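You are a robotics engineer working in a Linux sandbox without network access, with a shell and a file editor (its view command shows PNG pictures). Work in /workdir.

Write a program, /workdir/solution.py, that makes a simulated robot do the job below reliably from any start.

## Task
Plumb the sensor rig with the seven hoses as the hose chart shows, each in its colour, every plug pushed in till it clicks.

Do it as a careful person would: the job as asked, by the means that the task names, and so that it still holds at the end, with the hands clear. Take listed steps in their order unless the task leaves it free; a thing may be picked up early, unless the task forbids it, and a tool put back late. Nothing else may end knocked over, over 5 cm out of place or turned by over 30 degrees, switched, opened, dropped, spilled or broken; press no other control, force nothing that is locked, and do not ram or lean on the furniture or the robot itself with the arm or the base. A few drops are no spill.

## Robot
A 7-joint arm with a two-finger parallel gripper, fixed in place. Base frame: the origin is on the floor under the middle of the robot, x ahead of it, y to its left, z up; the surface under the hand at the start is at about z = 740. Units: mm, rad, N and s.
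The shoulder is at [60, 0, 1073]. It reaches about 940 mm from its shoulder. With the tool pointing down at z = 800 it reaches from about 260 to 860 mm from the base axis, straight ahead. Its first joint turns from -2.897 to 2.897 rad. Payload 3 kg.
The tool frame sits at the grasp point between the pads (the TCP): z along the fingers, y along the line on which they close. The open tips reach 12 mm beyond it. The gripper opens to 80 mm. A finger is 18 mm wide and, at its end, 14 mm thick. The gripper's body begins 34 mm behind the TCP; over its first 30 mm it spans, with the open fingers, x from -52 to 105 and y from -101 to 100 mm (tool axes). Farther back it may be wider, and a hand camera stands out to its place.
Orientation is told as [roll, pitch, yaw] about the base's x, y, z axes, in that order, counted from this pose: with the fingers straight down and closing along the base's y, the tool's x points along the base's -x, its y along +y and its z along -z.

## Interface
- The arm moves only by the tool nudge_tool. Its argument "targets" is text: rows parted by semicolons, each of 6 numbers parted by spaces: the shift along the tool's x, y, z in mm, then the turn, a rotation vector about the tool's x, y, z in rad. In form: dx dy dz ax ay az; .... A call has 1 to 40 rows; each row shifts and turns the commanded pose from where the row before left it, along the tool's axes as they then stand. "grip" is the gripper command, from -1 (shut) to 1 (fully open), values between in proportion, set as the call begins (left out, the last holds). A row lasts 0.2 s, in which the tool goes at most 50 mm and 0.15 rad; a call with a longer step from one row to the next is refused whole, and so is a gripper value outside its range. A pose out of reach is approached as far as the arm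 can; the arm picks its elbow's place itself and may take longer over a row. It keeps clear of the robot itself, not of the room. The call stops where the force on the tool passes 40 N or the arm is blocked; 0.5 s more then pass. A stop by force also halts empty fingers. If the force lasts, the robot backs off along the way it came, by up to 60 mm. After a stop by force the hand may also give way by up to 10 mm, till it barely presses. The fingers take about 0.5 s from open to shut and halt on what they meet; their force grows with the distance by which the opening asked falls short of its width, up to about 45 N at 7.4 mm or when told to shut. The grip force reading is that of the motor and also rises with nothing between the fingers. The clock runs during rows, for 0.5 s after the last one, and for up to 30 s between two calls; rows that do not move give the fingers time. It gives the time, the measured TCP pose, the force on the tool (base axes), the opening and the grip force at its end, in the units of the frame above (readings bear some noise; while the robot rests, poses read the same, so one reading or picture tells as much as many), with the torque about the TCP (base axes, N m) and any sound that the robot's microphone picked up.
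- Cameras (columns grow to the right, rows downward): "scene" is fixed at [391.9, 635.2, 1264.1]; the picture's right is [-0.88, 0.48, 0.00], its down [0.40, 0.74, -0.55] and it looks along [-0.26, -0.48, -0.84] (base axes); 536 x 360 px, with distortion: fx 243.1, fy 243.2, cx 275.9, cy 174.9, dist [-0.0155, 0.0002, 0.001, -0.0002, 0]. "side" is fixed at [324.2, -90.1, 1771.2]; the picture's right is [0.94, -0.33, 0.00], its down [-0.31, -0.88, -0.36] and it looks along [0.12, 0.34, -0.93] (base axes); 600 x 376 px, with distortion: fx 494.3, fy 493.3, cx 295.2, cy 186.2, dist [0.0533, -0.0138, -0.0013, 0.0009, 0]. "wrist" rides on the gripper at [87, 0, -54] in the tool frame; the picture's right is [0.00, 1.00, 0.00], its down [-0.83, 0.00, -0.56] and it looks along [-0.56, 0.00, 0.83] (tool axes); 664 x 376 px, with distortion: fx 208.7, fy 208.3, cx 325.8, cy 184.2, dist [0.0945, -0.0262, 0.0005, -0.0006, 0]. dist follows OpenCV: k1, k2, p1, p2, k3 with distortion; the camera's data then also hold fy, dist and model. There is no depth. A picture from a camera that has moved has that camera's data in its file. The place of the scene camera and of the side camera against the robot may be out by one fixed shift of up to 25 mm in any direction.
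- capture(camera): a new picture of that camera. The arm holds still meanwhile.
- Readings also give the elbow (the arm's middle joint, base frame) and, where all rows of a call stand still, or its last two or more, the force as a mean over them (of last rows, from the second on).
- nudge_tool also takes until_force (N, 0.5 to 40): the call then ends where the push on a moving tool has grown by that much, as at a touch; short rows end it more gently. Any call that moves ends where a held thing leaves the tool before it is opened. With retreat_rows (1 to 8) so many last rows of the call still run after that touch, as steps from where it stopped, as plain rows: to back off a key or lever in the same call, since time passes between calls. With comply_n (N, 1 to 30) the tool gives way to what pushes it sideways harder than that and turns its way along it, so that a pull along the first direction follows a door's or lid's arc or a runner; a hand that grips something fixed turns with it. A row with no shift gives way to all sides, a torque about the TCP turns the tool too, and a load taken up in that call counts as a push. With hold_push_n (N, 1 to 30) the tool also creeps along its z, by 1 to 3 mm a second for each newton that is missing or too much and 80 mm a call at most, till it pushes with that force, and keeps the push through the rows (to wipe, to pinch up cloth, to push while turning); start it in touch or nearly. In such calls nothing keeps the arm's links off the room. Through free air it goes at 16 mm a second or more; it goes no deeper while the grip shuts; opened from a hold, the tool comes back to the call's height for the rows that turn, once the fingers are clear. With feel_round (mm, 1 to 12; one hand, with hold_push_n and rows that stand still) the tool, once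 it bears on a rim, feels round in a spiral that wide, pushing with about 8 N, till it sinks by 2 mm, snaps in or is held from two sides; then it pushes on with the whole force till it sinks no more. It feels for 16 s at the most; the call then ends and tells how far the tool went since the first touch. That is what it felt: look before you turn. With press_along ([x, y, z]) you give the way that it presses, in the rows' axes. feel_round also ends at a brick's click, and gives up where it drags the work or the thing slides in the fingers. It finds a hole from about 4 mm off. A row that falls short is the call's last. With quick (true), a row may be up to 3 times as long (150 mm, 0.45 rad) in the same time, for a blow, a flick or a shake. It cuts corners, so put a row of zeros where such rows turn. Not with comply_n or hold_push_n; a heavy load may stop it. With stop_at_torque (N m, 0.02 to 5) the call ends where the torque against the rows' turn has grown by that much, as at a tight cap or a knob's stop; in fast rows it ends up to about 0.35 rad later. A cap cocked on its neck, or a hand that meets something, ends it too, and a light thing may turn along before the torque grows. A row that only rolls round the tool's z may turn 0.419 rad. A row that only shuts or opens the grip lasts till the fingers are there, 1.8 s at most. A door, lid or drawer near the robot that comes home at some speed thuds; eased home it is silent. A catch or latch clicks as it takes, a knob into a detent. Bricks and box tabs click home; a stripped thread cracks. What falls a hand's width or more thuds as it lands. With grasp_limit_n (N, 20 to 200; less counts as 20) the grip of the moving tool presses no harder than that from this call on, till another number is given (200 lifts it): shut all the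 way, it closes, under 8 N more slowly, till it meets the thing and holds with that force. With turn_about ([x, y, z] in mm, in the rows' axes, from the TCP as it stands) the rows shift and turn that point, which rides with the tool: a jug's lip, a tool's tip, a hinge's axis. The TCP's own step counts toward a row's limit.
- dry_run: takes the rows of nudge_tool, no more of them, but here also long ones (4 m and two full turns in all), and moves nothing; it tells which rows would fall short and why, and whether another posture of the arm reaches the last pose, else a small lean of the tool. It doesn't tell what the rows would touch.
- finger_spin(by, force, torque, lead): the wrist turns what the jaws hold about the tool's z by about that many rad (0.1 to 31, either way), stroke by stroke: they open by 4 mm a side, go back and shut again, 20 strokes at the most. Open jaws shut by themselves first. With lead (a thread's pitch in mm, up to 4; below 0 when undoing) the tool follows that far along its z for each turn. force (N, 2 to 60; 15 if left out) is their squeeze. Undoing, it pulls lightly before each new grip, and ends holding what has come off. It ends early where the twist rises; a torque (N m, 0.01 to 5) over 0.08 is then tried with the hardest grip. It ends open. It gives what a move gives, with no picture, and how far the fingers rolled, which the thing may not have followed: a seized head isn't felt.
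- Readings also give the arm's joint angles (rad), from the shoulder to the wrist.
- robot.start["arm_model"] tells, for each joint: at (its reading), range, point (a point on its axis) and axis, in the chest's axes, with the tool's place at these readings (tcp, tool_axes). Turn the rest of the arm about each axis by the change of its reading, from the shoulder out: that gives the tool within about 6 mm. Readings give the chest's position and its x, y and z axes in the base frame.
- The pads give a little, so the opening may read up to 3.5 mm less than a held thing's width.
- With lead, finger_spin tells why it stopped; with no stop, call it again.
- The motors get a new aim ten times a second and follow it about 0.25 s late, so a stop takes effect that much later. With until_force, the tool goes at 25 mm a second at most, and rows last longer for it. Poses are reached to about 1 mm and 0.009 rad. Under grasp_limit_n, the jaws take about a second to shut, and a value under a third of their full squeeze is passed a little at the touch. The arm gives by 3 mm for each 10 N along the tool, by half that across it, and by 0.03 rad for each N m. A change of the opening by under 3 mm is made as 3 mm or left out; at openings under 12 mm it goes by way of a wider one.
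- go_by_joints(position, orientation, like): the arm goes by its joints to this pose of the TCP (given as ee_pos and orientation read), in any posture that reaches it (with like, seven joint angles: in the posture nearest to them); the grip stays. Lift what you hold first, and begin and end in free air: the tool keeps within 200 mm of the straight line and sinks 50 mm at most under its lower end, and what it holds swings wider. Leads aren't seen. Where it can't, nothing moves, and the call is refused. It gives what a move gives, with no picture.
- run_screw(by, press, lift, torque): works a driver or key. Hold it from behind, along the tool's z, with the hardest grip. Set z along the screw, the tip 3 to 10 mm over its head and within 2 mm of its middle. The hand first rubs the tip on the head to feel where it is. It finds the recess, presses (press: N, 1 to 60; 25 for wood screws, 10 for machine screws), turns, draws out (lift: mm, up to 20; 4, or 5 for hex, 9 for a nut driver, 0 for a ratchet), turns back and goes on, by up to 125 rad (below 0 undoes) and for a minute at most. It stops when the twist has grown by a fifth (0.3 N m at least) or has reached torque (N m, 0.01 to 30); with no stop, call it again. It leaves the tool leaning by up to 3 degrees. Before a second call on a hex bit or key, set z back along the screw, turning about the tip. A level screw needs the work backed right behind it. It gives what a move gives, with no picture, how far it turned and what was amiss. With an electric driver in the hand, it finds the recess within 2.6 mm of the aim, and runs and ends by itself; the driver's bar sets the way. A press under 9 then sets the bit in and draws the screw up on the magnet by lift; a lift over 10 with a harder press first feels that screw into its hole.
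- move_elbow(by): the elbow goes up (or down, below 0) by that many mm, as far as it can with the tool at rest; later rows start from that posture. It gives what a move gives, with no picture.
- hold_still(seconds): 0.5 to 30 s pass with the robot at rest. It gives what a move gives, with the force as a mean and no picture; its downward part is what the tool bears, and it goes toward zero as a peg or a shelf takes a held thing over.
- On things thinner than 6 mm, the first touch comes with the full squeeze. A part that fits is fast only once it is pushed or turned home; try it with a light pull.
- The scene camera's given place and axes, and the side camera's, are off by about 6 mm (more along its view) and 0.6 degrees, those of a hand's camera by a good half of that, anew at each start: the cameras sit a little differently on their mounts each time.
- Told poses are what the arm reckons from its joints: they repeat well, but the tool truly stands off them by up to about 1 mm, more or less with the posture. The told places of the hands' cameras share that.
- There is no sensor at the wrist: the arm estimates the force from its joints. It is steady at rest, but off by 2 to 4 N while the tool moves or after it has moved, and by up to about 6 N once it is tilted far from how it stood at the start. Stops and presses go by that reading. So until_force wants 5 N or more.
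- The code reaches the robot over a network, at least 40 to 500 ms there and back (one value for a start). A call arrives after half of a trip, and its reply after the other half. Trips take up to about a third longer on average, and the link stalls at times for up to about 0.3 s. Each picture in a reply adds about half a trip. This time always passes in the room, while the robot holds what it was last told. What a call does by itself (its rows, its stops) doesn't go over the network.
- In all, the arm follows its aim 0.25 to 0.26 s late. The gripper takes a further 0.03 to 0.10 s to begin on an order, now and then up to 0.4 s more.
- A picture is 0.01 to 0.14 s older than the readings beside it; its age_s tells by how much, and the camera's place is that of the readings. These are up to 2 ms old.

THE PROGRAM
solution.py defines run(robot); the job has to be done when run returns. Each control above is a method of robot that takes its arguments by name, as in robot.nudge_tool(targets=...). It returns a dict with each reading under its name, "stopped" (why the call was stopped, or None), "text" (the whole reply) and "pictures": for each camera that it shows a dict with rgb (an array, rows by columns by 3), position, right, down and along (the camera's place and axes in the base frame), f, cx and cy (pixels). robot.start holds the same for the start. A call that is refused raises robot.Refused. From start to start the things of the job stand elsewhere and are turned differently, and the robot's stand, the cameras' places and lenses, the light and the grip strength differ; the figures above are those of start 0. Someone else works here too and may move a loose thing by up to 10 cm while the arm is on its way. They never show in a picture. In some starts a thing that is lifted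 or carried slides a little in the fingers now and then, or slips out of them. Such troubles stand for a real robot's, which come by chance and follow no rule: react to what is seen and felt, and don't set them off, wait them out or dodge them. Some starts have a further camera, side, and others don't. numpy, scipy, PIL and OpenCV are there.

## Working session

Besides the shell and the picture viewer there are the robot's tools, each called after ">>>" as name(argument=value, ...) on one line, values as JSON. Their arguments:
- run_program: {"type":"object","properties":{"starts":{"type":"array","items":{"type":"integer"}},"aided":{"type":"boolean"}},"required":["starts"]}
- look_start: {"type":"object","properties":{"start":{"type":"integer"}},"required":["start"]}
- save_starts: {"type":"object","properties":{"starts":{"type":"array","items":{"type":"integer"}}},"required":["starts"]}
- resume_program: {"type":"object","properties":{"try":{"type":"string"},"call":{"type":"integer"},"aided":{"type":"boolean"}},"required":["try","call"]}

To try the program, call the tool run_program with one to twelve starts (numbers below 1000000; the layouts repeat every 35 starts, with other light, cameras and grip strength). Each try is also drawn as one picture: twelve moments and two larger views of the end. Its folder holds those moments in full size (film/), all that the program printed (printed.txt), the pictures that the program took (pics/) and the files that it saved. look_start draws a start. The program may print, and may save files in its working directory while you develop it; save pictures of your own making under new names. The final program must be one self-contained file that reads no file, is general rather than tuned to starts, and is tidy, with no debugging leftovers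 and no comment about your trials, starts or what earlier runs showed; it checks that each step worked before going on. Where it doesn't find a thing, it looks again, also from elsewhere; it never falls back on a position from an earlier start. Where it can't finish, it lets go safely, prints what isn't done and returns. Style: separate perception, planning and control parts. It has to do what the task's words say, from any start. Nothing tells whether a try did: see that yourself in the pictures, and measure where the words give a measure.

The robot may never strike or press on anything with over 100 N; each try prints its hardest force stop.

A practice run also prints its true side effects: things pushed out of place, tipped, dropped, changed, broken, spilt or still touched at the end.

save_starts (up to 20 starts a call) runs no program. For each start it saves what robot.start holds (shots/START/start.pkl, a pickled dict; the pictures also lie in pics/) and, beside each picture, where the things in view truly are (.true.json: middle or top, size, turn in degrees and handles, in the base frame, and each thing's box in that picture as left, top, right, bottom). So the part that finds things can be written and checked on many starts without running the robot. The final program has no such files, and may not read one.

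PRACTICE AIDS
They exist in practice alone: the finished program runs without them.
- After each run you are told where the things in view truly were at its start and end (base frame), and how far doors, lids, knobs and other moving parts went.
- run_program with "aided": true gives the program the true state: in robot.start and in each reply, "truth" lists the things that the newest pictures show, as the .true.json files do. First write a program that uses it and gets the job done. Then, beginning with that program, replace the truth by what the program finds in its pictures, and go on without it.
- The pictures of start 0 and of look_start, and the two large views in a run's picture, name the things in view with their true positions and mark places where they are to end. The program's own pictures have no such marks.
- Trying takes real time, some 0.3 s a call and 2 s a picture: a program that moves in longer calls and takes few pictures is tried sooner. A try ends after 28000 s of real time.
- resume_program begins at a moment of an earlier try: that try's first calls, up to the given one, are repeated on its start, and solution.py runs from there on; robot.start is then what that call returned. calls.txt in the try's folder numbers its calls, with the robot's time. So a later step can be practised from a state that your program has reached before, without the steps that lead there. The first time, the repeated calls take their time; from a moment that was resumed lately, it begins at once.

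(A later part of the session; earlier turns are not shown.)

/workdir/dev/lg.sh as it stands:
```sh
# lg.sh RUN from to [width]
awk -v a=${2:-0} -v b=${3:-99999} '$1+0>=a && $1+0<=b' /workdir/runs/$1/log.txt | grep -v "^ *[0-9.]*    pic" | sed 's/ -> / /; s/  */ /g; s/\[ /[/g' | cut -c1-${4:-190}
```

>>> run_program(starts=[8,9,11,13,14,15,16,17,18,20,21,26], aided=true)

```text
start 8: the program ran to its end; ended at 1665 s after 1176 calls; force stops 0; side effects: none; picture: runs/026_start8/film.png
truly, at the start (base frame, mm): red hose middle [287.0, 479.0, 751.0]; red hose plug middle [318.0, 390.0, 754.0], turned 31.0 degrees; red hose plug middle [351.0, 410.0, 754.0], turned -149.0 degrees; white hose middle [836.0, 55.0, 751.0]; white hose plug middle [757.0, 105.0, 754.0], turned -133.0 degrees; white hose plug middle [783.0, 133.0, 754.0], turned 46.0 degrees; white hose middle [774.0, -10.0, 751.0]; white hose plug middle [694.0, 40.0, 754.0], turned -133.0 degrees; white hose plug middle [721.0, 68.0, 754.0], turned 46.0 degrees; white hose middle [711.0, -75.0, 751.0]; white hose plug middle [632.0, -25.0, 754.0], turned -133.0 degrees; white hose plug middle [658.0, 3.0, 754.0], turned 46.0 degrees; yellow hose middle [225.0, 441.0, 751.0]; yellow hose plug middle [257.0, 353.0, 754.0], turned -147.0 degrees; yellow hose plug middle [289.0, 373.0, 754.0], turned -148.0 degrees; green hose middle [411.0, 553.0, 751.0]
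truly, at the end (base frame, mm): red hose middle [586.0, 248.0, 840.0]; red hose plug middle [511.0, 320.0, 805.0], turned -168.0 degrees; red hose plug middle [640.0, 152.0, 796.0], turned 144.0 degrees; white hose middle [617.0, 377.0, 873.0]; white hose plug middle [565.0, 373.0, 819.0], turned -112.0 degrees; white hose plug middle [609.0, 318.0, 809.0], turned -139.0 degrees; white hose middle [709.0, 265.0, 843.0]; white hose plug middle [678.0, 232.0, 809.0], turned -163.0 degrees; white hose plug middle [640.0, 280.0, 810.0], turned 117.0 degrees; white hose middle [613.0, 251.0, 821.0]; white hose plug middle [708.0, 194.0, 809.0], turned 19.0 degrees; white hose plug middle [509.0, 271.0, 805.0], turned 130.0 degrees; yellow hose middle [526.0, 211.0, 816.0]; yellow hose plug middle [560.0, 160.0, 795.0], turned -24.0 degrees; yellow hose plug middle [558.0, 262.0, 805.0], turned -128.0 degrees; green hose middle [426.0, 356.0, 756.0]
green hose 3-D: the plug cannot be reached
green hose 3-D: the plug cannot be reached
green hose 3-D: the plug cannot be reached
green hose 3-D: the plug in port 3 did not come out
green hose 3-D: the plug cannot be reached
green hose 3-D: the plug cannot be reached
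green hose 3-D: the plug in port 3 did not come out
green hose 3-D: the plug cannot be reached
green hose 3-D: the plug cannot be reached
green hose 3-D: the plug cannot be reached
green hose 3-D: the plug cannot be reached
green hose 3-D: the plug cannot be reached
green hose 3-D: the plug in port 3 did not come out
green hose 3-D: the plug cannot be reached
green hose 3-D: the plug cannot be reached
green hose 3-D: the plug in port 3 did not come out
green hose 3-D: the plug cannot be reached
green hose 3-D: the plug cannot be reached
green hose 3-D: the plug cannot be reached
green hose 3-D: the plug cannot be reached
green hose 3-D: the plug cannot be reached
not done: the green hose from 3 to D
seated 124ABCEFGHPV

start 9: the program ran to its end; ended at 1443 s after 904 calls; force stops 0; side effects: none; picture: runs/026_start9/film.png
truly, at the start (base frame, mm): red hose middle [248.0, 480.0, 751.0]; red hose plug middle [313.0, 412.0, 754.0], turned 55.0 degrees; red hose plug middle [335.0, 443.0, 754.0], turned -124.0 degrees; white hose middle [805.0, 115.0, 751.0]; white hose plug middle [726.0, 166.0, 754.0], turned -134.0 degrees; white hose plug middle [753.0, 193.0, 754.0], turned 45.0 degrees; white hose middle [741.0, 51.0, 751.0]; white hose plug middle [662.0, 102.0, 754.0], turned -134.0 degrees; white hose plug middle [689.0, 129.0, 754.0], turned 45.0 degrees; white hose middle [678.0, -13.0, 751.0]; white hose plug middle [599.0, 38.0, 754.0], turned -134.0 degrees; white hose plug middle [626.0, 65.0, 754.0], turned 45.0 degrees; yellow hose middle [207.0, 420.0, 751.0]; yellow hose plug middle [273.0, 353.0, 754.0], turned -123.0 degrees; yellow hose plug middle [294.0, 384.0, 754.0], turned -123.0 degrees; green hose middle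 [330.0, 598.0, 751.0]
truly, at the end (base frame, mm): red hose middle [549.0, 283.0, 834.0]; red hose plug middle [461.0, 339.0, 805.0], turned -162.0 degrees; red hose plug middle [618.0, 197.0, 797.0], turned 153.0 degrees; white hose middle [545.0, 390.0, 897.0]; white hose plug middle [505.0, 400.0, 821.0], turned -87.0 degrees; white hose plug middle [558.0, 352.0, 810.0], turned -105.0 degrees; white hose middle [620.0, 295.0, 820.0]; white hose plug middle [641.0, 281.0, 810.0], turned -175.0 degrees; white hose plug middle [594.0, 322.0, 809.0], turned -178.0 degrees; white hose middle [569.0, 268.0, 815.0]; white hose plug middle [677.0, 250.0, 809.0], turned 107.0 degrees; white hose plug middle [468.0, 289.0, 805.0], turned 119.0 degrees; yellow hose middle [572.0, 220.0, 824.0]; yellow hose plug middle [538.0, 189.0, 795.0], turned -17.0 degrees; yellow hose plug middle [519.0, 288.0, 807.0], turned 1.0 degrees; green hose middle [496.0, 223.0, 839.0]
white hose F-G: something lies over the plug
white hose F-G: something lies over the plug
white hose F-G: the plug cannot be reached
seated 1234ABCDEFGHPV

start 11: the program ran to its end; ended at 2791 s after 1753 calls; force stops 3, the hardest at 40 N; side effects: rig plate was pushed out of place; picture: runs/026_start11/film.png
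truly, at the start (base frame, mm): red hose middle [278.0, 378.0, 751.0]; red hose plug middle [339.0, 306.0, 754.0], turned 51.0 degrees; red hose plug middle [362.0, 336.0, 754.0], turned -128.0 degrees; white hose middle [853.0, 8.0, 751.0]; white hose plug middle [774.0, 60.0, 754.0], turned -134.0 degrees; white hose plug middle [802.0, 87.0, 754.0], turned 44.0 degrees; white hose middle [789.0, -55.0, 751.0]; white hose plug middle [710.0, -3.0, 754.0], turned -134.0 degrees; white hose plug middle [738.0, 24.0, 754.0], turned 44.0 degrees; white hose middle [725.0, -118.0, 751.0]; white hose plug middle [646.0, -66.0, 754.0], turned -134.0 degrees; white hose plug middle [674.0, -40.0, 754.0], turned 44.0 degrees; yellow hose middle [234.0, 321.0, 751.0]; yellow hose plug middle [294.0, 249.0, 754.0], turned -126.0 degrees; yellow hose plug middle [318.0, 279.0, 754.0], turned -127.0 degrees; green hose middle [367.0, 491.0, 751.0]
truly, at the end (base frame, mm): red hose middle [402.0, 251.0, 810.0]; red hose plug middle [334.0, 324.0, 760.0], turned -92.0 degrees; red hose plug middle [446.0, 144.0, 799.0], turned 109.0 degrees; white hose middle [550.0, 425.0, 801.0]; white hose plug middle [454.0, 450.0, 747.0], turned -103.0 degrees; white hose plug middle [534.0, 360.0, 820.0], turned -132.0 degrees; white hose middle [557.0, 180.0, 870.0]; white hose plug middle [527.0, 179.0, 809.0], turned 147.0 degrees; white hose plug middle [530.0, 241.0, 809.0], turned 52.0 degrees; white hose middle [469.0, 229.0, 811.0]; white hose plug middle [525.0, 131.0, 809.0], turned 49.0 degrees; white hose plug middle [425.0, 319.0, 806.0], turned 69.0 degrees; yellow hose middle [438.0, 195.0, 814.0]; yellow hose plug middle [391.0, 201.0, 796.0], turned -60.0 degrees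; yellow hose plug middle [455.0, 279.0, 806.0], turned -52.0 degrees; green hose middle [362.0, 262.0, 832.0]
red hose 1-B: the plug did not click home
putting down: the hose is snagged
red hose 1-B: the plug is no longer where it was
red hose 1-B: no loose red plug was found
red hose 1-B: the plug is no longer where it was
red hose 1-B: the hose is snagged
red hose 1-B: the plug is no longer where it was
red hose 1-B: the plug is no longer where it was
red hose 1-B: the plug is no longer where it was
red hose 1-B: the plug is no longer where it was
green hose 3-D: no loose green plug was found
green hose 3-D: no loose green plug was found
green hose 3-D: no loose green plug was found
white hose P-E: the grasp missed the barrel
white hose P-E: stopped in row 8: the force on the tool passed its limit at 40 N (the readings are from after the stop); the commanded pose is now the measured one
white hose P-E: stopped in row 8: the force on the tool passed its limit at 40 N (the readings are from after the stop); the commanded pose is now the measured one
white hose P-E: stopped in row 8: the force on the tool passed its limit at 40 N (the readings are from after the stop); the commanded pose is now the measured one
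white hose P-E: the plug cannot be reached
white hose P-E: the plug cannot be reached
red hose 1-B: the plug is no longer where it was
red hose 1-B: the plug is no longer where it was
red hose 1-B: the plug is no longer where it was
not done: the red hose from 1 to B
not done: the white hose from P to E
seated 234ACDFGHPV

start 13: the program ran to its end; ended at 1492 s after 891 calls; force stops 0; side effects: none; picture: runs/026_start13/film.png
truly, at the start (base frame, mm): red hose middle [288.0, 398.0, 751.0]; red hose plug middle [333.0, 316.0, 754.0], turned 40.0 degrees; red hose plug middle [362.0, 340.0, 754.0], turned -139.0 degrees; white hose middle [838.0, 12.0, 751.0]; white hose plug middle [761.0, 67.0, 754.0], turned -136.0 degrees; white hose plug middle [789.0, 93.0, 754.0], turned 43.0 degrees; white hose middle [772.0, -49.0, 751.0]; white hose plug middle [695.0, 5.0, 754.0], turned -136.0 degrees; white hose plug middle [723.0, 31.0, 754.0], turned 43.0 degrees; white hose middle [706.0, -110.0, 751.0]; white hose plug middle [629.0, -56.0, 754.0], turned -136.0 degrees; white hose plug middle [657.0, -30.0, 754.0], turned 43.0 degrees; yellow hose middle [233.0, 351.0, 751.0]; yellow hose plug middle [278.0, 269.0, 754.0], turned -138.0 degrees; yellow hose plug middle [307.0, 294.0, 754.0], turned -138.0 degrees; green hose middle [398.0, 491.0, 751.0]
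truly, at the end (base frame, mm): red hose middle [604.0, 210.0, 830.0]; red hose plug middle [518.0, 271.0, 807.0], turned -167.0 degrees; red hose plug middle [669.0, 122.0, 796.0], turned 155.0 degrees; white hose middle [617.0, 334.0, 880.0]; white hose plug middle [565.0, 330.0, 820.0], turned -84.0 degrees; white hose plug middle [616.0, 281.0, 810.0], turned -169.0 degrees; white hose middle [723.0, 234.0, 838.0]; white hose plug middle [696.0, 206.0, 809.0], turned -168.0 degrees; white hose plug middle [651.0, 249.0, 809.0], turned 99.0 degrees; white hose middle [624.0, 196.0, 815.0]; white hose plug middle [730.0, 173.0, 811.0], turned 106.0 degrees; white hose plug middle [524.0, 222.0, 806.0], turned 113.0 degrees; yellow hose middle [627.0, 150.0, 820.0]; yellow hose plug middle [590.0, 119.0, 796.0], turned -14.0 degrees; yellow hose plug middle [574.0, 218.0, 806.0], turned -10.0 degrees; green hose middle [538.0, 149.0, 844.0]
white hose P-E: the plug has slid in the fingers
seated 1234ABCDEFGHPV

start 14: the program ran to its end; ended at 1377 s after 872 calls; force stops 0; side effects: none; picture: runs/026_start14/film.png
truly, at the start (base frame, mm): red hose middle [191.0, 459.0, 751.0]; red hose plug middle [256.0, 391.0, 754.0], turned 55.0 degrees; red hose plug middle [277.0, 423.0, 754.0], turned -124.0 degrees; white hose middle [781.0, 51.0, 751.0]; white hose plug middle [703.0, 103.0, 754.0], turned -135.0 degrees; white hose plug middle [730.0, 130.0, 754.0], turned 44.0 degrees; white hose middle [717.0, -12.0, 751.0]; white hose plug middle [639.0, 40.0, 754.0], turned -135.0 degrees; white hose plug middle [666.0, 67.0, 754.0], turned 44.0 degrees; white hose middle [652.0, -75.0, 751.0]; white hose plug middle [574.0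, -23.0, 754.0], turned -135.0 degrees; white hose plug middle [601.0, 4.0, 754.0], turned 44.0 degrees; yellow hose middle [150.0, 399.0, 751.0]; yellow hose plug middle [215.0, 332.0, 754.0], turned -123.0 degrees; yellow hose plug middle [236.0, 363.0, 754.0], turned -123.0 degrees; green hose middle [273.0, 578.0, 751.0]
truly, at the end (base frame, mm): red hose middle [489.0, 258.0, 840.0]; red hose plug middle [435.0, 342.0, 805.0], turned -176.0 degrees; red hose plug middle [550.0, 163.0, 796.0], turned -180.0 degrees; white hose middle [542.0, 384.0, 884.0]; white hose plug middle [494.0, 389.0, 820.0], turned -91.0 degrees; white hose plug middle [533.0, 331.0, 809.0], turned -161.0 degrees; white hose middle [625.0, 268.0, 830.0]; white hose plug middle [594.0, 239.0, 809.0], turned -173.0 degrees; white hose plug middle [559.0, 291.0, 810.0], turned 110.0 degrees; white hose middle [530.0, 263.0, 815.0]; white hose plug middle [621.0, 199.0, 809.0], turned 24.0 degrees; white hose plug middle [429.0, 292.0, 805.0], turned 135.0 degrees; yellow hose middle [443.0, 232.0, 816.0]; yellow hose plug middle [471.0, 177.0, 796.0], turned -25.0 degrees; yellow hose plug middle [478.0, 279.0, 806.0], turned -98.0 degrees; green hose middle [431.0, 216.0, 841.0]
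red hose 1-B: there is no room beside the port
seated 1234ABCDEFGHPV

start 15: the program ran to its end; ended at 1737 s after 944 calls; force stops 0; side effects: none; picture: runs/026_start15/film.png
truly, at the start (base frame, mm): red hose middle [583.0, 228.0, 751.0]; red hose plug middle [562.0, 136.0, 754.0], turned -2.0 degrees; red hose plug middle [600.0, 136.0, 754.0], turned 179.0 degrees; white hose middle [698.0, -444.0, 751.0]; white hose plug middle [682.0, -351.0, 754.0], turned 179.0 degrees; white hose plug middle [720.0, -352.0, 754.0], turned -2.0 degrees; white hose middle [608.0, -440.0, 751.0]; white hose plug middle [592.0, -347.0, 754.0], turned 179.0 degrees; white hose plug middle [630.0, -349.0, 754.0], turned -2.0 degrees; white hose middle [518.0, -437.0, 751.0]; white hose plug middle [502.0, -344.0, 754.0], turned 179.0 degrees; white hose plug middle [540.0, -345.0, 754.0], turned -2.0 degrees; yellow hose middle [511.0, 229.0, 751.0]; yellow hose plug middle [490.0, 138.0, 754.0], turned -180.0 degrees; yellow hose plug middle [528.0, 137.0, 754.0], turned 180.0 degrees; green hose middle [727.0, 224.0, 751.0]
truly, at the end (base frame, mm): red hose middle [649.0, -112.0, 831.0]; red hose plug middle [664.0, -12.0, 805.0], turned 140.0 degrees; red hose plug middle [617.0, -219.0, 796.0], turned 131.0 degrees; white hose middle [762.0, -58.0, 891.0]; white hose plug middle [739.0, -21.0, 819.0], turned -152.0 degrees; white hose plug middle [725.0, -90.0, 810.0], turned -164.0 degrees; white hose middle [746.0, -195.0, 833.0]; white hose plug middle [702.0, -198.0, 809.0], turned 145.0 degrees; white hose plug middle [715.0, -137.0, 809.0], turned 71.0 degrees; white hose middle [648.0, -162.0, 828.0]; white hose plug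 middle [692.0, -245.0, 810.0], turned -18.0 degrees; white hose plug middle [625.0, -43.0, 805.0], turned -20.0 degrees; yellow hose middle [588.0, -94.0, 819.0]; yellow hose plug middle [571.0, -153.0, 795.0], turned -75.0 degrees; yellow hose plug middle [648.0, -87.0, 806.0], turned -168.0 degrees; green hose middle [570.0, -91.0, 832.0]
red hose 1-B: there is no room beside the port
green hose 3-D: the grasp missed the barrel
green hose 3-D: a pose was out of reach
green hose 3-D: a pose was out of reach
seated 1234ABCDEFGHPV

start 16: the program ran to its end; ended at 1536 s after 962 calls; force stops 0; side effects: none; picture: runs/026_start16/film.png
truly, at the start (base frame, mm): red hose middle [588.0, 249.0, 751.0]; red hose plug middle [558.0, 160.0, 754.0], turned -8.0 degrees; red hose plug middle [595.0, 156.0, 754.0], turned 173.0 degrees; white hose middle [710.0, -454.0, 751.0]; white hose plug middle [690.0, -362.0, 754.0], turned -179.0 degrees; white hose plug middle [728.0, -362.0, 754.0], turned 0.0 degrees; white hose middle [620.0, -455.0, 751.0]; white hose plug middle [600.0, -363.0, 754.0], turned -179.0 degrees; white hose plug middle [638.0, -363.0, 754.0], turned 0.0 degrees; white hose middle [530.0, -456.0, 751.0]; white hose plug middle [510.0, -364.0, 754.0], turned -179.0 degrees; white hose plug middle [548.0, -363.0, 754.0], turned 0.0 degrees; yellow hose middle [516.0, 258.0, 751.0]; yellow hose plug middle [486.0, 169.0, 754.0], turned 175.0 degrees; yellow hose plug middle [524.0, 165.0, 754.0], turned 174.0 degrees; green hose middle [731.0, 231.0, 751.0]
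truly, at the end (base frame, mm): red hose middle [682.0, -121.0, 841.0]; red hose plug middle [669.0, -20.0, 806.0], turned 149.0 degrees; red hose plug middle [664.0, -232.0, 795.0], turned 102.0 degrees; white hose middle [791.0, -53.0, 867.0]; white hose plug middle [744.0, -13.0, 819.0], turned -153.0 degrees; white hose plug middle [744.0, -84.0, 809.0], turned 99.0 degrees; white hose middle [782.0, -158.0, 826.0]; white hose plug middle [743.0, -193.0, 809.0], turned 160.0 degrees; white hose plug middle [743.0, -132.0, 810.0], turned -78.0 degrees; white hose middle [707.0, -140.0, 840.0]; white hose plug middle [743.0, -242.0, 809.0], turned -27.0 degrees; white hose plug middle [636.0, -57.0, 806.0], turned 107.0 degrees; yellow hose middle [656.0, -182.0, 835.0]; yellow hose plug middle [606.0, -176.0, 796.0], turned -66.0 degrees; yellow hose plug middle [669.0, -96.0, 806.0], turned -69.0 degrees; green hose middle [632.0, -121.0, 857.0]
green hose 3-D: the plug cannot be reached
green hose 3-D: the plug cannot be reached
white hose P-E: the port's hole was not found
seated 1234ABCDEFGHPV

start 17: the program ran to its end; ended at 1418 s after 739 calls; force stops 0; side effects: none; picture: runs/026_start17/film.png
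truly, at the start (base frame, mm): red hose middle [204.0, 454.0, 751.0]; red hose plug middle [259.0, 378.0, 754.0], turned 47.0 degrees; red hose plug middle [285.0, 406.0, 754.0], turned -133.0 degrees; white hose middle [759.0, 54.0, 751.0]; white hose plug middle [692.0, 120.0, 754.0], turned -146.0 degrees; white hose plug middle [724.0, 141.0, 754.0], turned 33.0 degrees; white hose middle [684.0, 5.0, 751.0]; white hose plug middle [617.0, 71.0, 754.0], turned -146.0 degrees; white hose plug middle [649.0, 92.0, 754.0], turned 33.0 degrees; white hose middle [609.0, -45.0, 751.0]; white hose plug middle [542.0, 22.0, 754.0], turned -146.0 degrees; white hose plug middle [574.0, 42.0, 754.0], turned 33.0 degrees; yellow hose middle [155.0, 401.0, 751.0]; yellow hose plug middle [210.0, 325.0, 754.0], turned -131.0 degrees; yellow hose plug middle [236.0, 353.0, 754.0], turned -132.0 degrees; green hose middle [303.0, 559.0, 751.0]
truly, at the end (base frame, mm): red hose middle [506.0, 295.0, 841.0]; red hose plug middle [425.0, 358.0, 806.0], turned -157.0 degrees; red hose plug middle [573.0, 205.0, 796.0], turned 151.0 degrees; white hose middle [454.0, 386.0, 873.0]; white hose plug middle [474.0, 416.0, 819.0], turned -1.0 degrees; white hose plug middle [524.0, 366.0, 810.0], turned -124.0 degrees; white hose middle [617.0, 321.0, 824.0]; white hose plug middle [601.0, 288.0, 809.0], turned -175.0 degrees; white hose plug middle [558.0, 332.0, 810.0], turned 121.0 degrees; white hose middle [538.0, 294.0, 821.0]; white hose plug middle [635.0, 254.0, 811.0], turned -179.0 degrees; white hose plug middle [430.0, 309.0, 806.0], turned 6.0 degrees; yellow hose middle [452.0, 250.0, 818.0]; yellow hose plug middle [492.0, 203.0, 795.0], turned -26.0 degrees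; yellow hose plug middle [479.0, 304.0, 805.0], turned -122.0 degrees; green hose middle [446.0, 234.0, 839.0]
seated 1234ABCDEFGHPV

start 18: the program ran to its end; ended at 2797 s after 1803 calls; force stops 0; side effects: none; picture: runs/026_start18/film.png
truly, at the start (base frame, mm): red hose middle [216.0, 448.0, 751.0]; red hose plug middle [262.0, 366.0, 754.0], turned 41.0 degrees; red hose plug middle [291.0, 391.0, 754.0], turned -138.0 degrees; white hose middle [794.0, 70.0, 751.0]; white hose plug middle [715.0, 122.0, 754.0], turned -135.0 degrees; white hose plug middle [742.0, 149.0, 754.0], turned 44.0 degrees; white hose middle [729.0, 7.0, 751.0]; white hose plug middle [651.0, 59.0, 754.0], turned -135.0 degrees; white hose plug middle [678.0, 86.0, 754.0], turned 44.0 degrees; white hose middle [665.0, -56.0, 751.0]; white hose plug middle [587.0, -4.0, 754.0], turned -135.0 degrees; white hose plug middle [614.0, 23.0, 754.0], turned 44.0 degrees; yellow hose middle [162.0, 400.0, 751.0]; yellow hose plug middle [208.0, 319.0, 754.0], turned -137.0 degrees; yellow hose plug middle [237.0, 344.0, 754.0], turned -137.0 degrees; green hose middle [324.0, 543.0, 751.0]
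truly, at the end (base frame, mm): red hose middle [516.0, 266.0, 843.0]; red hose plug middle [456.0, 345.0, 806.0], turned -18.0 degrees; red hose plug middle [614.0, 203.0, 796.0], turned -120.0 degrees; white hose middle [566.0, 271.0, 813.0]; white hose plug middle [672.0, 256.0, 810.0], turned 140.0 degrees; white hose plug middle [464.0, 296.0, 805.0], turned 136.0 degrees; white hose middle [650.0, 320.0, 837.0]; white hose plug middle [637.0, 288.0, 810.0], turned -166.0 degrees; white hose plug middle [589.0, 328.0, 810.0], turned 128.0 degrees; white hose middle [483.0, 395.0, 853.0]; white hose plug middle [553.0, 359.0, 811.0], turned 32.0 degrees; white hose plug middle [500.0, 406.0, 819.0], turned 48.0 degrees; yellow hose middle [569.0, 236.0, 838.0]; yellow hose plug middle [534.0, 196.0, 795.0], turned -15.0 degrees; yellow hose plug middle [513.0, 295.0, 806.0], turned -1.0 degrees; green hose middle [501.0, 240.0, 857.0]
white hose H-V: the plug did not click home
putting down: the hose is snagged
white hose H-V: stopped in row 15: the held thing left the tool; the commanded pose is now the measured one
white hose H-V: the port's hole was not found
blue hose 4-A: the grasp missed the barrel
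red hose 1-B: the plug did not click home
putting down: the hose is snagged
red hose 1-B: the hose is snagged
putting down: the hose is snagged
red hose 1-B: the plug is no longer where it was
red hose 1-B: the hose is snagged
putting down: the hose is snagged
red hose 1-B: no loose red plug was found
red hose 1-B: the plug cannot be reached
red hose 1-B: the plug has slid in the fingers
green hose 3-D: the port's hole was not found
green hose 3-D: no loose green plug was found
green hose 3-D: no loose green plug was found
green hose 3-D: no loose green plug was found
seated 1234ABCDEFGHPV

start 20: the program ran to its end; ended at 2808 s after 1814 calls; force stops 0; side effects: rig plate was pushed out of place; rig hose red3 a is still touched; picture: runs/026_start20/film.png
truly, at the start (base frame, mm): red hose middle [244.0, 428.0, 751.0]; red hose plug middle [291.0, 347.0, 754.0], turned 41.0 degrees; red hose plug middle [319.0, 372.0, 754.0], turned -138.0 degrees; white hose middle [812.0, 22.0, 751.0]; white hose plug middle [737.0, 79.0, 754.0], turned -138.0 degrees; white hose plug middle [765.0, 104.0, 754.0], turned 41.0 degrees; white hose middle [744.0, -37.0, 751.0]; white hose plug middle [669.0, 19.0, 754.0], turned -138.0 degrees; white hose plug middle [698.0, 44.0, 754.0], turned 41.0 degrees; white hose middle [677.0, -97.0, 751.0]; white hose plug middle [602.0, -40.0, 754.0], turned -138.0 degrees; white hose plug middle [630.0, -15.0, 754.0], turned 41.0 degrees; yellow hose middle [190.0, 380.0, 751.0]; yellow hose plug middle [237.0, 299.0, 754.0], turned -137.0 degrees; yellow hose plug middle [265.0, 324.0, 754.0], turned -137.0 degrees; green hose middle [353.0, 523.0, 751.0]
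truly, at the end (base frame, mm): red hose middle [376.0, 282.0, 905.0]; red hose plug middle [326.0, 370.0, 975.0], turned -158.0 degrees; red hose plug middle [448.0, 187.0, 799.0], turned 138.0 degrees; white hose middle [410.0, 382.0, 821.0]; white hose plug middle [421.0, 418.0, 820.0], turned -155.0 degrees; white hose plug middle [453.0, 354.0, 810.0], turned -74.0 degrees; white hose middle [538.0, 278.0, 846.0]; white hose plug middle [501.0, 256.0, 809.0], turned 180.0 degrees; white hose plug middle [474.0, 312.0, 809.0], turned 92.0 degrees; white hose middle [447.0, 297.0, 843.0]; white hose plug middle [523.0, 213.0, 809.0], turned -10.0 degrees; white hose plug middle [345.0, 330.0, 806.0], turned 110.0 degrees; yellow hose middle [415.0, 228.0, 813.0]; yellow hose plug middle [372.0, 211.0, 796.0], turned -36.0 degrees; yellow hose plug middle [391.0, 310.0, 806.0], turned -29.0 degrees; green hose middle [368.0, 268.0, 828.0]
red hose 1-B: the plug did not click home
putting down: the hose is snagged
red hose 1-B: no loose red plug was found
red hose 1-B: no loose red plug was found
red hose 1-B: the plug cannot be reached
red hose 1-B: the hose is snagged
putting down: stopped in row 8: the held thing left the tool; the commanded pose is now the measured one
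red hose 1-B: no loose red plug was found
red hose 1-B: no loose red plug was found
red hose 1-B: no loose red plug was found
red hose 1-B: no loose red plug was found
green hose 3-D: the plug cannot be reached
green hose 3-D: a pose was out of reach
putting down: a pose was out of reach
white hose P-E: the port's hole was not found
red hose 1-B: the plug cannot be reached
red hose 1-B: the plug cannot be reached
red hose 1-B: the grasp missed the barrel
w
    if r['time_s']>_S['cap']: raise _Cap
                              ^^^^^^^^^^
<run_path>._Cap

seated 234ACDEFGHPV

start 21: the program ran to its end; ended at 1954 s after 1008 calls; force stops 1, the hardest at 40 N; side effects: none; picture: runs/026_start21/film.png
truly, at the start (base frame, mm): red hose middle [403.0, 168.0, 751.0]; red hose plug middle [387.0, 76.0, 754.0], turned 1.0 degrees; red hose plug middle [425.0, 77.0, 754.0], turned -178.0 degrees; white hose middle [557.0, -475.0, 751.0]; white hose plug middle [541.0, -383.0, 754.0], turned 179.0 degrees; white hose plug middle [579.0, -384.0, 754.0], turned -2.0 degrees; white hose middle [468.0, -472.0, 751.0]; white hose plug middle [451.0, -380.0, 754.0], turned 179.0 degrees; white hose plug middle [489.0, -381.0, 754.0], turned -2.0 degrees; white hose middle [378.0, -470.0, 751.0]; white hose plug middle [361.0, -377.0, 754.0], turned 179.0 degrees; white hose plug middle [399.0, -378.0, 754.0], turned -2.0 degrees; yellow hose middle [331.0, 166.0, 751.0]; yellow hose plug middle [315.0, 74.0, 754.0], turned -177.0 degrees; yellow hose plug middle [353.0, 75.0, 754.0], turned -177.0 degrees; green hose middle [547.0, 172.0, 751.0]
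truly, at the end (base frame, mm): red hose middle [499.0, -162.0, 837.0]; red hose plug middle [493.0, -54.0, 806.0], turned 154.0 degrees; red hose plug middle [494.0, -266.0, 796.0], turned 114.0 degrees; white hose middle [546.0, -68.0, 813.0]; white hose plug middle [568.0, -44.0, 821.0], turned 21.0 degrees; white hose plug middle [570.0, -115.0, 810.0], turned 144.0 degrees; white hose middle [610.0, -218.0, 830.0]; white hose plug middle [572.0, -225.0, 810.0], turned 157.0 degrees; white hose plug middle [571.0, -163.0, 811.0], turned 81.0 degrees; white hose middle [531.0, -167.0, 815.0]; white hose plug middle [574.0, -273.0, 811.0], turned -23.0 degrees; white hose plug middle [461.0, -92.0, 805.0], turned 119.0 degrees; yellow hose middle [436.0, -145.0, 818.0]; yellow hose plug middle [435.0, -212.0, 796.0], turned -48.0 degrees; yellow hose plug middle [495.0, -129.0, 806.0], turned -172.0 degrees; green hose middle [428.0, -166.0, 865.0]
green hose 3-D: the plug cannot be reached
green hose 3-D: the plug cannot be reached
green hose 3-D: the plug cannot be reached
seated 1234ABCDEFGHPV

start 26: the program ran to its end; ended at 1610 s after 810 calls; force stops 0; side effects: none; picture: runs/026_start26/film.png
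truly, at the start (base frame, mm): red hose middle [233.0, 501.0, 751.0]; red hose plug middle [274.0, 417.0, 754.0], turned 38.0 degrees; red hose plug middle [304.0, 440.0, 754.0], turned -142.0 degrees; white hose middle [795.0, 94.0, 751.0]; white hose plug middle [719.0, 149.0, 754.0], turned -137.0 degrees; white hose plug middle [747.0, 175.0, 754.0], turned 42.0 degrees; white hose middle [728.0, 33.0, 751.0]; white hose plug middle [652.0, 89.0, 754.0], turned -137.0 degrees; white hose plug middle [680.0, 114.0, 754.0], turned 42.0 degrees; white hose middle [662.0, -27.0, 751.0]; white hose plug middle [586.0, 28.0, 754.0], turned -137.0 degrees; white hose plug middle [614.0, 54.0, 754.0], turned 42.0 degrees; yellow hose middle [176.0, 456.0, 751.0]; yellow hose plug middle [218.0, 372.0, 754.0], turned -140.0 degrees; yellow hose plug middle [248.0, 396.0, 754.0], turned -141.0 degrees; green hose middle [346.0, 589.0, 751.0]
truly, at the end (base frame, mm): red hose middle [526.0, 286.0, 829.0]; red hose plug middle [447.0, 347.0, 805.0], turned 157.0 degrees; red hose plug middle [627.0, 234.0, 796.0], turned 167.0 degrees; white hose middle [463.0, 387.0, 862.0]; white hose plug middle [480.0, 415.0, 820.0], turned 9.0 degrees; white hose plug middle [540.0, 379.0, 810.0], turned -128.0 degrees; white hose middle [637.0, 366.0, 814.0]; white hose plug middle [582.0, 354.0, 809.0], turned -123.0 degrees; white hose plug middle [634.0, 321.0, 810.0], turned -153.0 degrees; white hose middle [572.0, 296.0, 811.0]; white hose plug middle [675.0, 297.0, 809.0], turned 176.0 degrees; white hose plug middle [463.0, 301.0, 805.0], turned 79.0 degrees; yellow hose middle [567.0, 274.0, 821.0]; yellow hose plug middle [549.0, 214.0, 796.0], turned -2.0 degrees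; yellow hose plug middle [512.0, 308.0, 807.0], turned 3.0 degrees; green hose middle [499.0, 217.0, 860.0]
white hose F-G: the grasp missed the barrel
white hose F-G: the grasp missed the barrel
seated 1234ABCDEFGHPV
```

```bash
cd /workdir; for s in 11 20; do python3 dev/sm.py 026_start$s 0 1400 | cut -c1-210; done
```

```text
026_start11
73 [-24 -277 16] h94 p-2.8 p-0.1 >G h138 t20 #58 |s0.4/0.31 k19 ut1 f-0.4 1.8 OK8
166 [24 -367 16] h232 p-1.1 >F h138 t20 #105 |s0.0/0.42 k27 ut3 f0.3 2.3 OK6
248 [-114 -282 16] h93 p-0.8 >H h68 t20 #154 |s-1.0/0.31 k35 ut1 f0.4 2.2 OK7
340 [-91 -334 16] h225(2) p-0.8 >V h118 t20 #202 |s-0.2/0.43 k43 ut4 f0.6 2.4 OK5
419 [-27 216 16] h280 p-0.5 >A h128 t20 #249 |s0.5/0.60 k51 u f0.1 2.3 OK5
511 [5 -265 20] h203 r-25 p-3.0 p-0.9 >4 h128 t20 #299 |s-0.1/0.46 k60 u f-1.1 1.1 OK4 (dry1)
590 [-168 190 16] h281 p-1.5 >C h118 t20 #347 |s-0.5/0.64 k68 ut4 f0.2 2.0 OK6
686 [-55 -267 19] h202 r-13(22) p-2.9 p0.2 >2 h98 t20 #399 |s-1.9/0.36 k77 ut11 f0.6 1.5 NO10 t6
   750 #426 Pose([32 -30 79] h98 t21) F [2.3, -2.5, 14.8] 12.0 ~t9 NO10 t13
   771 #441 Pose([30 -25 76] h98 t21) F [11.0, -7.0, 14.2] 12.0 ~t6 OK8
817 [-98 203 16] h281 p-2.4 p0.5 >1 h318 t20 #484 |s1.2/0.67 k86 ut2 f-0.1 2.4 OK4
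908 [-113 225 17] h110(9) p-3.7 p-2.0 p0.2 >B h258 t20 #537 |s-0.8/0.57 k96 ut12 f0.4 1.8 ~t1 NO10 t2
   985 #569 Pose([27 -185 68] h258 t20) F [-0.2, -2.9, 13.9] 11.8 NO10 t5
   1000 #580 Pose([27 -187 67] h258 t20) F [-1.0, 0.1, 14.6] 12.0 ~t5 NO10 t6
   1022 #595 Pose([27 -181 64] h257 t19) F [6.0, -9.4, 15.3] 12.0 ~t4 NO10 t5
   1043 #610 Pose([26 -186 62] h257 t20) F [0.8, 7.5, 14.9] 12.0 ~t4 NO10 t6
   1064 #625 Pose([27 -181 61] h257 t19) F [12.6, -10.2, 14.5] 12.0
   1065 insert TROUBLE the plug did not click home Pose([27 -181 61] h257 t19)
   1065 plan_set_down Plug([-105 210 14] h128 r0)
   1066 caught Pose([27 -181 61] h257 t19) F [0. -0.5 -0.2]
   1068 caught Pose([27 -181 61] h257 t19) F [0. -0.8 0. ]
   1068 carry TROUBLE the hose is snagged Pose([27 -181 61] h257 t19)
   1068 set_down TROUBLE the hose is snagged Pose([27 -181 61] h257 t19)
1166 [59 -8 55] h123 r-4
   1166 pick TROUBLE the plug is no longer where it was Pose([61 -17 105] h101 t-22)
1319 [28 -174 59] h116 r-81(86)
1331 [29 -174 59] h324 r-73(86)
   1331 pick TROUBLE the plug is no longer where it was Pose([26 -171 105] h116 t36)
   1367 #838 Pose([40 32 90] h319 t20) F [0.4, 0.3, -0.8] 11.8 pop
   1367 unplug None
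   1377 caught Pose([39 28 271] h319 t20) F [3.5 -2.8 -6.2]
   1379 caught Pose([39 25 282] h319 t20) F [4.5 -2.6 -5.6]
   1379 lay_out TROUBLE the hose is snagged Pose([39 25 282] h319 t20)
   1379 plan_set_down Plug([-63 214 14] h273 r0)
026_start20
74 [-57 -278 17] h80 p-0.7 >G h138 t20 #54 |s0.2/0.48 k18 ut2 f-0.3 2.8 OK7
161 [3 -332 18] h233 r-7(9) p1.1 >F h148 t20 #100 |s0.3/0.41 k26 ut3 f-0.7 3.0 OK7
243 [-145 -261 16] h79 p-1.4 >H h338 t15 #149 |s-0.4/0.41 k34 ut0 f0.4 1.8 OK6
342 [6 -250 19] h274 r-17(17) p-4.3 p2.9 p-2.7
   358 plan_set_down Plug([-87 -288 14] h208 r0)
400 [-70 -274 19] h236 r-12(13) p-3.7 p-0.1 >V h118 t20 #231 |s-1.2/0.29 k50 ut0 f-1.4 0.1 0.3 2.5 OK4
487 [40 212 15] h260 p-1.2 >A h128 t20 #283 |s-2.1/0.54 k58 u f-0.6 2.0 OK10
585 [-14 -267 18] h198 r-19 p-1.9 >4 h128 t20 #332 |s-3.1/0.35 k66 u f-1.9 2.7 OK7
664 [-102 238 15] h259 p-1.6 >C h118 t20 #384 |s-2.2/0.50 k74 ut1 f-0.6 0.3 2.1 OK8
762 [-79 -265 20] h199 r-20(24) p-4.0 p-0.1 >2 h98 t20 #438 |s-1.4/0.38 k83 ut6 f-0.9 1.5 OK8
849 [-31 225 16] h260 p-2.0 p-0.2 >1 h278 t20 #495 |s-0.4/0.48 k92 ut2 f0.1 2.0 OK6
943 [-66 262 17] h101(3) p-1.6 >B h258 t20 #544 |s-1.6/0.58 k100 ut1 f-0.4 2.2 NO10 t3
   1010 #574 Pose([27 -183 65] h258 t20) F [0.6, -1.5, 13.5] 11.9 ~t1 NO10 t5
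   1030 #589 Pose([25 -187 62] h257 t20) F [-2.9, 3.1, 15.5] 11.6 ~t5 NO10 t6
   1051 #604 Pose([26 -182 59] h257 t20) F [12.6, -6.1, 12.9] 11.6 ~t5 NO3 t3
   1064 insert TROUBLE the plug did not click home Pose([26 -183 59] h257 t21)
   1064 plan_set_down Plug([-36 247 14] h108 r0)
   1065 caught Pose([26 -183 59] h257 t21) F [0.6 0.9 0.8]
   1066 caught Pose([26 -183 59] h257 t21) F [0.2 0.3 0.4]
   1066 carry TROUBLE the hose is snagged Pose([26 -183 59] h257 t21)
   1066 set_down TROUBLE the hose is snagged Pose([26 -183 59] h257 t21)
1314 [28 -173 59] h94 r-84(86)
   1314 pick TROUBLE the plug cannot be reached Pose([30 -174 98] h271 t-14)
   1346 #820 Pose([34 28 90] h278 t20) F [0.1, 0.5, -0.2] 11.9 pop
   1346 unplug None
   1355 caught Pose([33 23 257] h278 t20) F [3.8 -2.9 -4.7]
   1357 caught Pose([31 21 266] h278 t20) F [4.4 -5.8 -7.2]
   1357 lay_out TROUBLE the hose is snagged Pose([31 21 266] h278 t20)
   1357 plan_set_down Plug([4 236 14] h278 r0)
   1361 #825 Pose([6 242 268] h278 t-40) F [0.2, -1.3, -0.2] 0.0 thud stopped in row 8: the held thing left the tool; the commanded p
   1361 set_down TROUBLE stopped in row 8: the held thing left the tool; the commanded pose is now the measured one Pose([6 242 268] 
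   1392 rig moved [-142.8 95.9 -0. ] -25.27
```

```bash
cd /workdir; sh dev/lg.sh 026_start20 975 1068 260; sh dev/lg.sh 026_start11 940 1068 260;  python3 dev/sm.py 026_start18 | cut -c1-170 | head -50
```

```text
 985.8 turn_upright None Hold([-6.3 0.8 10.3] 71) ball [-11. -0.5 5.5] true [-10.6 -0. 22.1] hand [-5.3 0.4 12.9] tilt 1 F [-0.6 0.9 0.2] 
 995.0 find_hole None -0.4 2.2 ball [-1.6 -0.9 0.8] true [-1.4 0.1 18.1] hand [-5.7 -0.2 12.3] tilt 1 F [-1.5 0.6 1.5] 
1008.5 push False ball [-1.8 -0.2 -7.2] true [-2.1 0.7 12.1] hand [-6.5 -0.1 10.5] tilt 3 F [0.5 -2.2 23.4] 11@27 16@25 19@25 20@24 25@24 22@23 23@22 27@22 27@23 23@20
1009.6 #574 Pose([27 -183 65] h258 t20) F [0.6, -1.5, 13.5] 11.9 
1015.8 swing None ball [-0.2 -0.2 -7.3] true [-0.7 0.8 12.1] hand [-6.8 -0.3 10.5] tilt 1 F [-5. -0.9 12.8] 
1029.4 push False ball [2.6 -0.9 -9.7] true [0.8 -0.4 12.1] hand [-8.8 0.3 8.7] tilt 5 F [-7. -4.4 27.7] 25@20 26@19 26@19 23@19 25@19 26@19 28@18 26@18 24@18 28@17
1030.5 #589 Pose([25 -187 62] h257 t20) F [-2.9, 3.1, 15.5] 11.6 
1036.7 swing None ball [-0.3 -1.5 -10. ] true [-2. -0.7 13.1] hand [-8.9 0.1 7.3] tilt 5 F [9.9 3.2 10.3] 
1050.2 push False ball [-2. -0.6 -12.7] true [-2.8 -0. 13.1] hand [-9.1 0.3 4.5] tilt 6 F [9.1 -2.4 29.9] 23@17 24@17 22@17 25@17 24@17 26@16 26@15 25@16 24@15 30@14
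1051.4 #604 Pose([26 -182 59] h257 t20) F [12.6, -6.1, 12.9] 11.6 
1057.6 swing None ball [-1.9 -0.7 -12.8] true [-2.8 -0. 13.1] hand [-9.4 0.2 4.5] tilt 5 F [-6.9 0.3 17.8] 
1061.8 push False ball [-1.8 -0.8 -13.2] true [-1.4 0.1 13.1] hand [-8.7 -0.1 3.9] tilt 3 F [-9.6 -1.3 28.5] 29@14 29@14 28@14
1064.0 insert TROUBLE the plug did not click home Pose([26 -183 59] h257 t21)
1064.0 plug_next TROUBLE the plug did not click home Pose([26 -183 59] h257 t21)
1064.0 plan_set_down Plug([-36 247 14] h108 r0)
1064.0 >> carry [Pose([-36 245 26] h108 t-40) [476.2 281.6 794.9]] call 612 q [0.3 0.7 -0.2 1.8 0.6 0.9 -2.5] skew 0.20
1065.3 caught Pose([26 -183 59] h257 t21) F [0.6 0.9 0.8]
1066.4 caught Pose([26 -183 59] h257 t21) F [0.2 0.3 0.4]
1066.4 carry TROUBLE the hose is snagged Pose([26 -183 59] h257 t21)
1066.4 set_down TROUBLE the hose is snagged Pose([26 -183 59] h257 t21)
 943.3 sight slide -0.8 y 0.8 score 0.57 port 0.90 [-0.9 0.2 0. ] pic 96
 954.7 turn_upright None Hold([-4.5 0.9 10.9] 58) ball [-7.2 -0.2 5.9] true [-11. 1.2 22.8] hand [-3.5 -0.5 12.8] tilt 12 F [-0.5 -0.1 -1.1] 
 964.1 find_hole None 0.4 1.8 ball [-0.7 -0.3 0.4] true [-4.3 0.8 17.8] hand [-3.6 -0.2 12.3] tilt 13 F [-0.5 1.2 -0.1] 
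 970.5 swing None ball [0.3 0.2 1. ] true [0.7 1.4 18.8] hand [-4.9 -0.3 12.9] tilt 1 F [-3.5 -1.8 1.7] 
 984.2 push False ball [0.8 0.3 -4.8] true [0.7 1.4 12.8] hand [-5.2 -0.2 13.3] tilt 2 F [-0.6 -6.5 26.5] 10@27 15@26 20@25 22@25 22@26 24@25 26@24 25@24 25@24 26@23
 985.4 #569 Pose([27 -185 68] h258 t20) F [-0.2, -2.9, 13.9] 11.8 
 999.2 push False ball [2.5 0.2 -6.8] true [1.5 0.9 12.8] hand [-6.7 0.1 11.7] tilt 5 F [-2.7 -5.3 26.3] 25@23 25@23 26@23 26@23 25@23 25@23 28@22 28@22 25@22 26@21
1000.4 #580 Pose([27 -187 67] h258 t20) F [-1.0, 0.1, 14.6] 12.0 
1006.7 swing None ball [-1.5 -0.8 -7.2] true [-1.2 0.2 12.8] hand [-5.4 -0.1 10.8] tilt 5 F [9.5 0.5 13.3] 
1020.5 push False ball [-3. -0.3 -9.4] true [-2.1 0.7 12.8] hand [-5.5 -0.1 8.5] tilt 6 F [9.4 -3.2 28.8] 24@21 26@21 25@21 24@21 25@21 27@20 26@19 28@20 24@20 29@19
1021.6 #595 Pose([27 -181 64] h257 t19) F [6.0, -9.4, 15.3] 12.0 
1028.0 swing None ball [-2.7 -0.4 -9.5] true [-1.2 0.2 12.8] hand [-5.4 0.3 8.3] tilt 4 F [-7.2 -2.4 20. ] 
1041.8 push False ball [1.4 -0.3 -10.9] true [1.5 0.9 12.8] hand [-7.1 -0.4 7.5] tilt 5 F [-9. -1.2 27.9] 30@19 30@18 30@18 30@18 27@18 26@18 30@17 27@18 28@18 28@17
1042.9 #610 Pose([26 -186 62] h257 t20) F [0.8, 7.5, 14.9] 12.0 
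1048.8 swing None ball [-1.6 -0.8 -11. ] true [-1.2 0.2 12.8] hand [-6.7 -0.1 7.2] tilt 4 F [8.6 5.5 11.3] 
1062.5 push False ball [-2.8 -0.4 -12.6] true [-1.2 0.2 12.8] hand [-5.9 0.3 5.2] tilt 6 F [12.2 -0.5 29.4] 22@17 24@17 24@17 26@17 26@17 25@17 26@16 26@16 27@17 29@16
1063.7 #625 Pose([27 -181 61] h257 t19) F [12.6, -10.2, 14.5] 12.0 
1065.2 insert TROUBLE the plug did not click home Pose([27 -181 61] h257 t19)
1065.2 plug_next TROUBLE the plug did not click home Pose([27 -181 61] h257 t19)
1065.2 plan_set_down Plug([-105 210 14] h128 r0)
1065.2 >> carry [Pose([-104 207 27] h128 t-40) [543.8 269.2 795.2]] call 626 q [-0. 0.7 0.1 1.8 0.3 0.8 -2.2] skew 0.07
1066.5 caught Pose([27 -181 61] h257 t19) F [0. -0.5 -0.2]
1067.8 caught Pose([27 -181 61] h257 t19) F [0. -0.8 0. ]
1067.8 carry TROUBLE the hose is snagged Pose([27 -181 61] h257 t19)
1067.8 set_down TROUBLE the hose is snagged Pose([27 -181 61] h257 t19)
026_start18
75 [-59 -298 16] h88 p-0.5 >G h140 t20 #54 |s-0.9/0.42 k18 ut2 f0.2 1.4 OK7
160 [13 -338 17] h242(12) p-1.4 >F h140 t20 #99 |s-0.8/0.41 k26 ut3 f1.7 2.0 OK6
239 [-150 -290 17] h86 p-0.5 >H h330 t10 #148 |s-0.2/0.43 k34 ut3 f0.8 1.6 NO10 t3
   314 #176 Pose([115 -189 84] h330 t9) F [2.5, 0.5, 14.9] 11.7 ~t6 NO10 t8
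   334 #191 Pose([119 -191 83] h330 t10) F [-1.7, 1.1, 14.8] 11.0 ~t8 NO10 t8
   355 #206 Pose([111 -187 78] h330 t9) F [19.1, 10.1, 16.5] 11.7 ~t5 NO1 t5
   364 insert TROUBLE the plug did not click home Pose([114 -189 73] h330 t10)
   364 plan_set_down Plug([-102 -307 14] h86 r0)
   367 #213 Pose([112 -190 71] h329 t10) F [-1.3, -3.0, -5.2] 12.4 snap stopped in row 3: the force on the tool changed by as much a
   367 caught Pose([112 -190 71] h329 t10) F [-1.3 -3. -5.2]
   368 caught Pose([112 -190 71] h330 t10) F [-2.1 -5.1 -1.3]
   368 set_down TROUBLE the hose is snagged Pose([112 -190 71] h330 t10)
403 [8 -264 18] h215(13) p0.4
   431 #250 Pose([-57 -303 353] h103 t-30) F [-0.3, 0.6, 1.5] 0.0 thud stopped in row 15: the held thing left the tool; the commande
   431 lay_out TROUBLE stopped in row 15: the held thing left the tool; the commanded pose is now the measured one Pose([-57 -303 35
454 [24 -303 15] h92 p-0.3 >H h160 t20 #284 |s-0.9/0.34 p0.00 k53 ut102 ffailed -7.6 -
   509 insert TROUBLE the port's hole was not found Pose([99 -181 109] h160 t20)
   509 plan_set_down Plug([-76 -304 14] h92 r0)
579 [-34 -304 17] h23 p-2.1 p0.3 >H h160 t20 #363 |s-0.7/0.48 k71 ut1 f0.2 1.3 OK7
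668 [12 -382 16] h257 p-0.6 >V h120 t20 #410 |s-0.5/0.42 k79 ut3 f0.5 1.8 OK6
749 [-6 188 15] h262 p-1.9 >A h130 t20 #461 |s-2.1/0.54 k87 u f0.1 1.9 OK7
839 [7 -262 20] h209 r-13
   849 pick TROUBLE the grasp missed the barrel Pose([8 -262 28] h218 t-17)
880 [7 -258 12] h205 r-13 p-1.1 >4 h130 t20 #539 |s-0.2/0.53 k102 u f-0.9 0.2 1.4 NO10 ~ OK1
977 [-149 209 15] h263 p-1.5 >C h120 t20 #603 |s-1.2/0.53 k110 ut1 f0.3 1.7 OK7
1076 [-61 -254 14] h194 r-32(27) p0.4 >2 h100 t20 #661 |s2.5/0.38 k121 ut3 f-0.8 1.6 OK7
1159 [-78 199 16] h262 p-0.3 >1 h320 t20 #712 |s-0.1/0.65 k129 ut6 f0.1 1.9 OK9
1248 [-88 232 16] h100(5) p-2.9 p-0.4 >B h250 t20 #764 |s-0.9/0.54 k138 ut1 f-0.1 1.3 NO10 t1
   1310 #791 Pose([22 -185 68] h250 t20) F [-0.4, -3.3, 14.8] 11.9 ~t4 NO10 t5
   1330 #806 Pose([21 -188 65] h250 t20) F [-0.8, 3.0, 15.3] 11.7 ~t4 NO10 t7
   1350 #821 Pose([22 -183 61] h249 t20) F [11.1, -8.8, 13.3] 11.7 ~t4 NO7 t5
   1368 insert TROUBLE the plug did not click home Pose([21 -187 59] h249 t24)
   1368 plan_set_down Plug([-79 228 14] h120 r0)
   1369 caught Pose([21 -186 61] h249 t24) F [-1.2 0.1 4.6]
   1370 caught Pose([21 -186 61] h249 t23) F [-0.4 -1. 1.1]
   1370 carry TROUBLE the hose is snagged Pose([21 -186 61] h249 t23)
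   1370 set_down TROUBLE the hose is snagged Pose([21 -186 61] h249 t23)
1425 [24 -169 58] h285 r-40(89) p9.4 p2.2 p0.2
   1443 plan_set_down Plug([-69 211 14] h120 r0)
   1445 caught Pose([27 -182 70] h284 t-5) F [-0.5 -0.1 1.1]
   1446 caught Pose([27 -182 70] h284 t-5) F [-4.3 -2.1 0.7]
   1446 carry TROUBLE the hose is snagged Pose([27 -182 70] h284 t-5)
   1446 set_down TROUBLE the hose is snagged Pose([27 -182 70] h284 t-5)
   1446 plan_set_down Plug([-69 211 14] h120 r0)
   1447 caught Pose([26 -181 70] h284 t-5) F [-2.1 -2.7 -0.5]
   1448 caught Pose([26 -181 70] h284 t-5) F [-2.9 -3.2 -0.5]
   1448 carry TROUBLE the hose is snagged Pose([26 -181 70] h284 t-5)
   1448 set_down TROUBLE the hose is snagged Pose([26 -181 70] h284 t-5)
1502 [25 -169 61] h95 r29(87)
```

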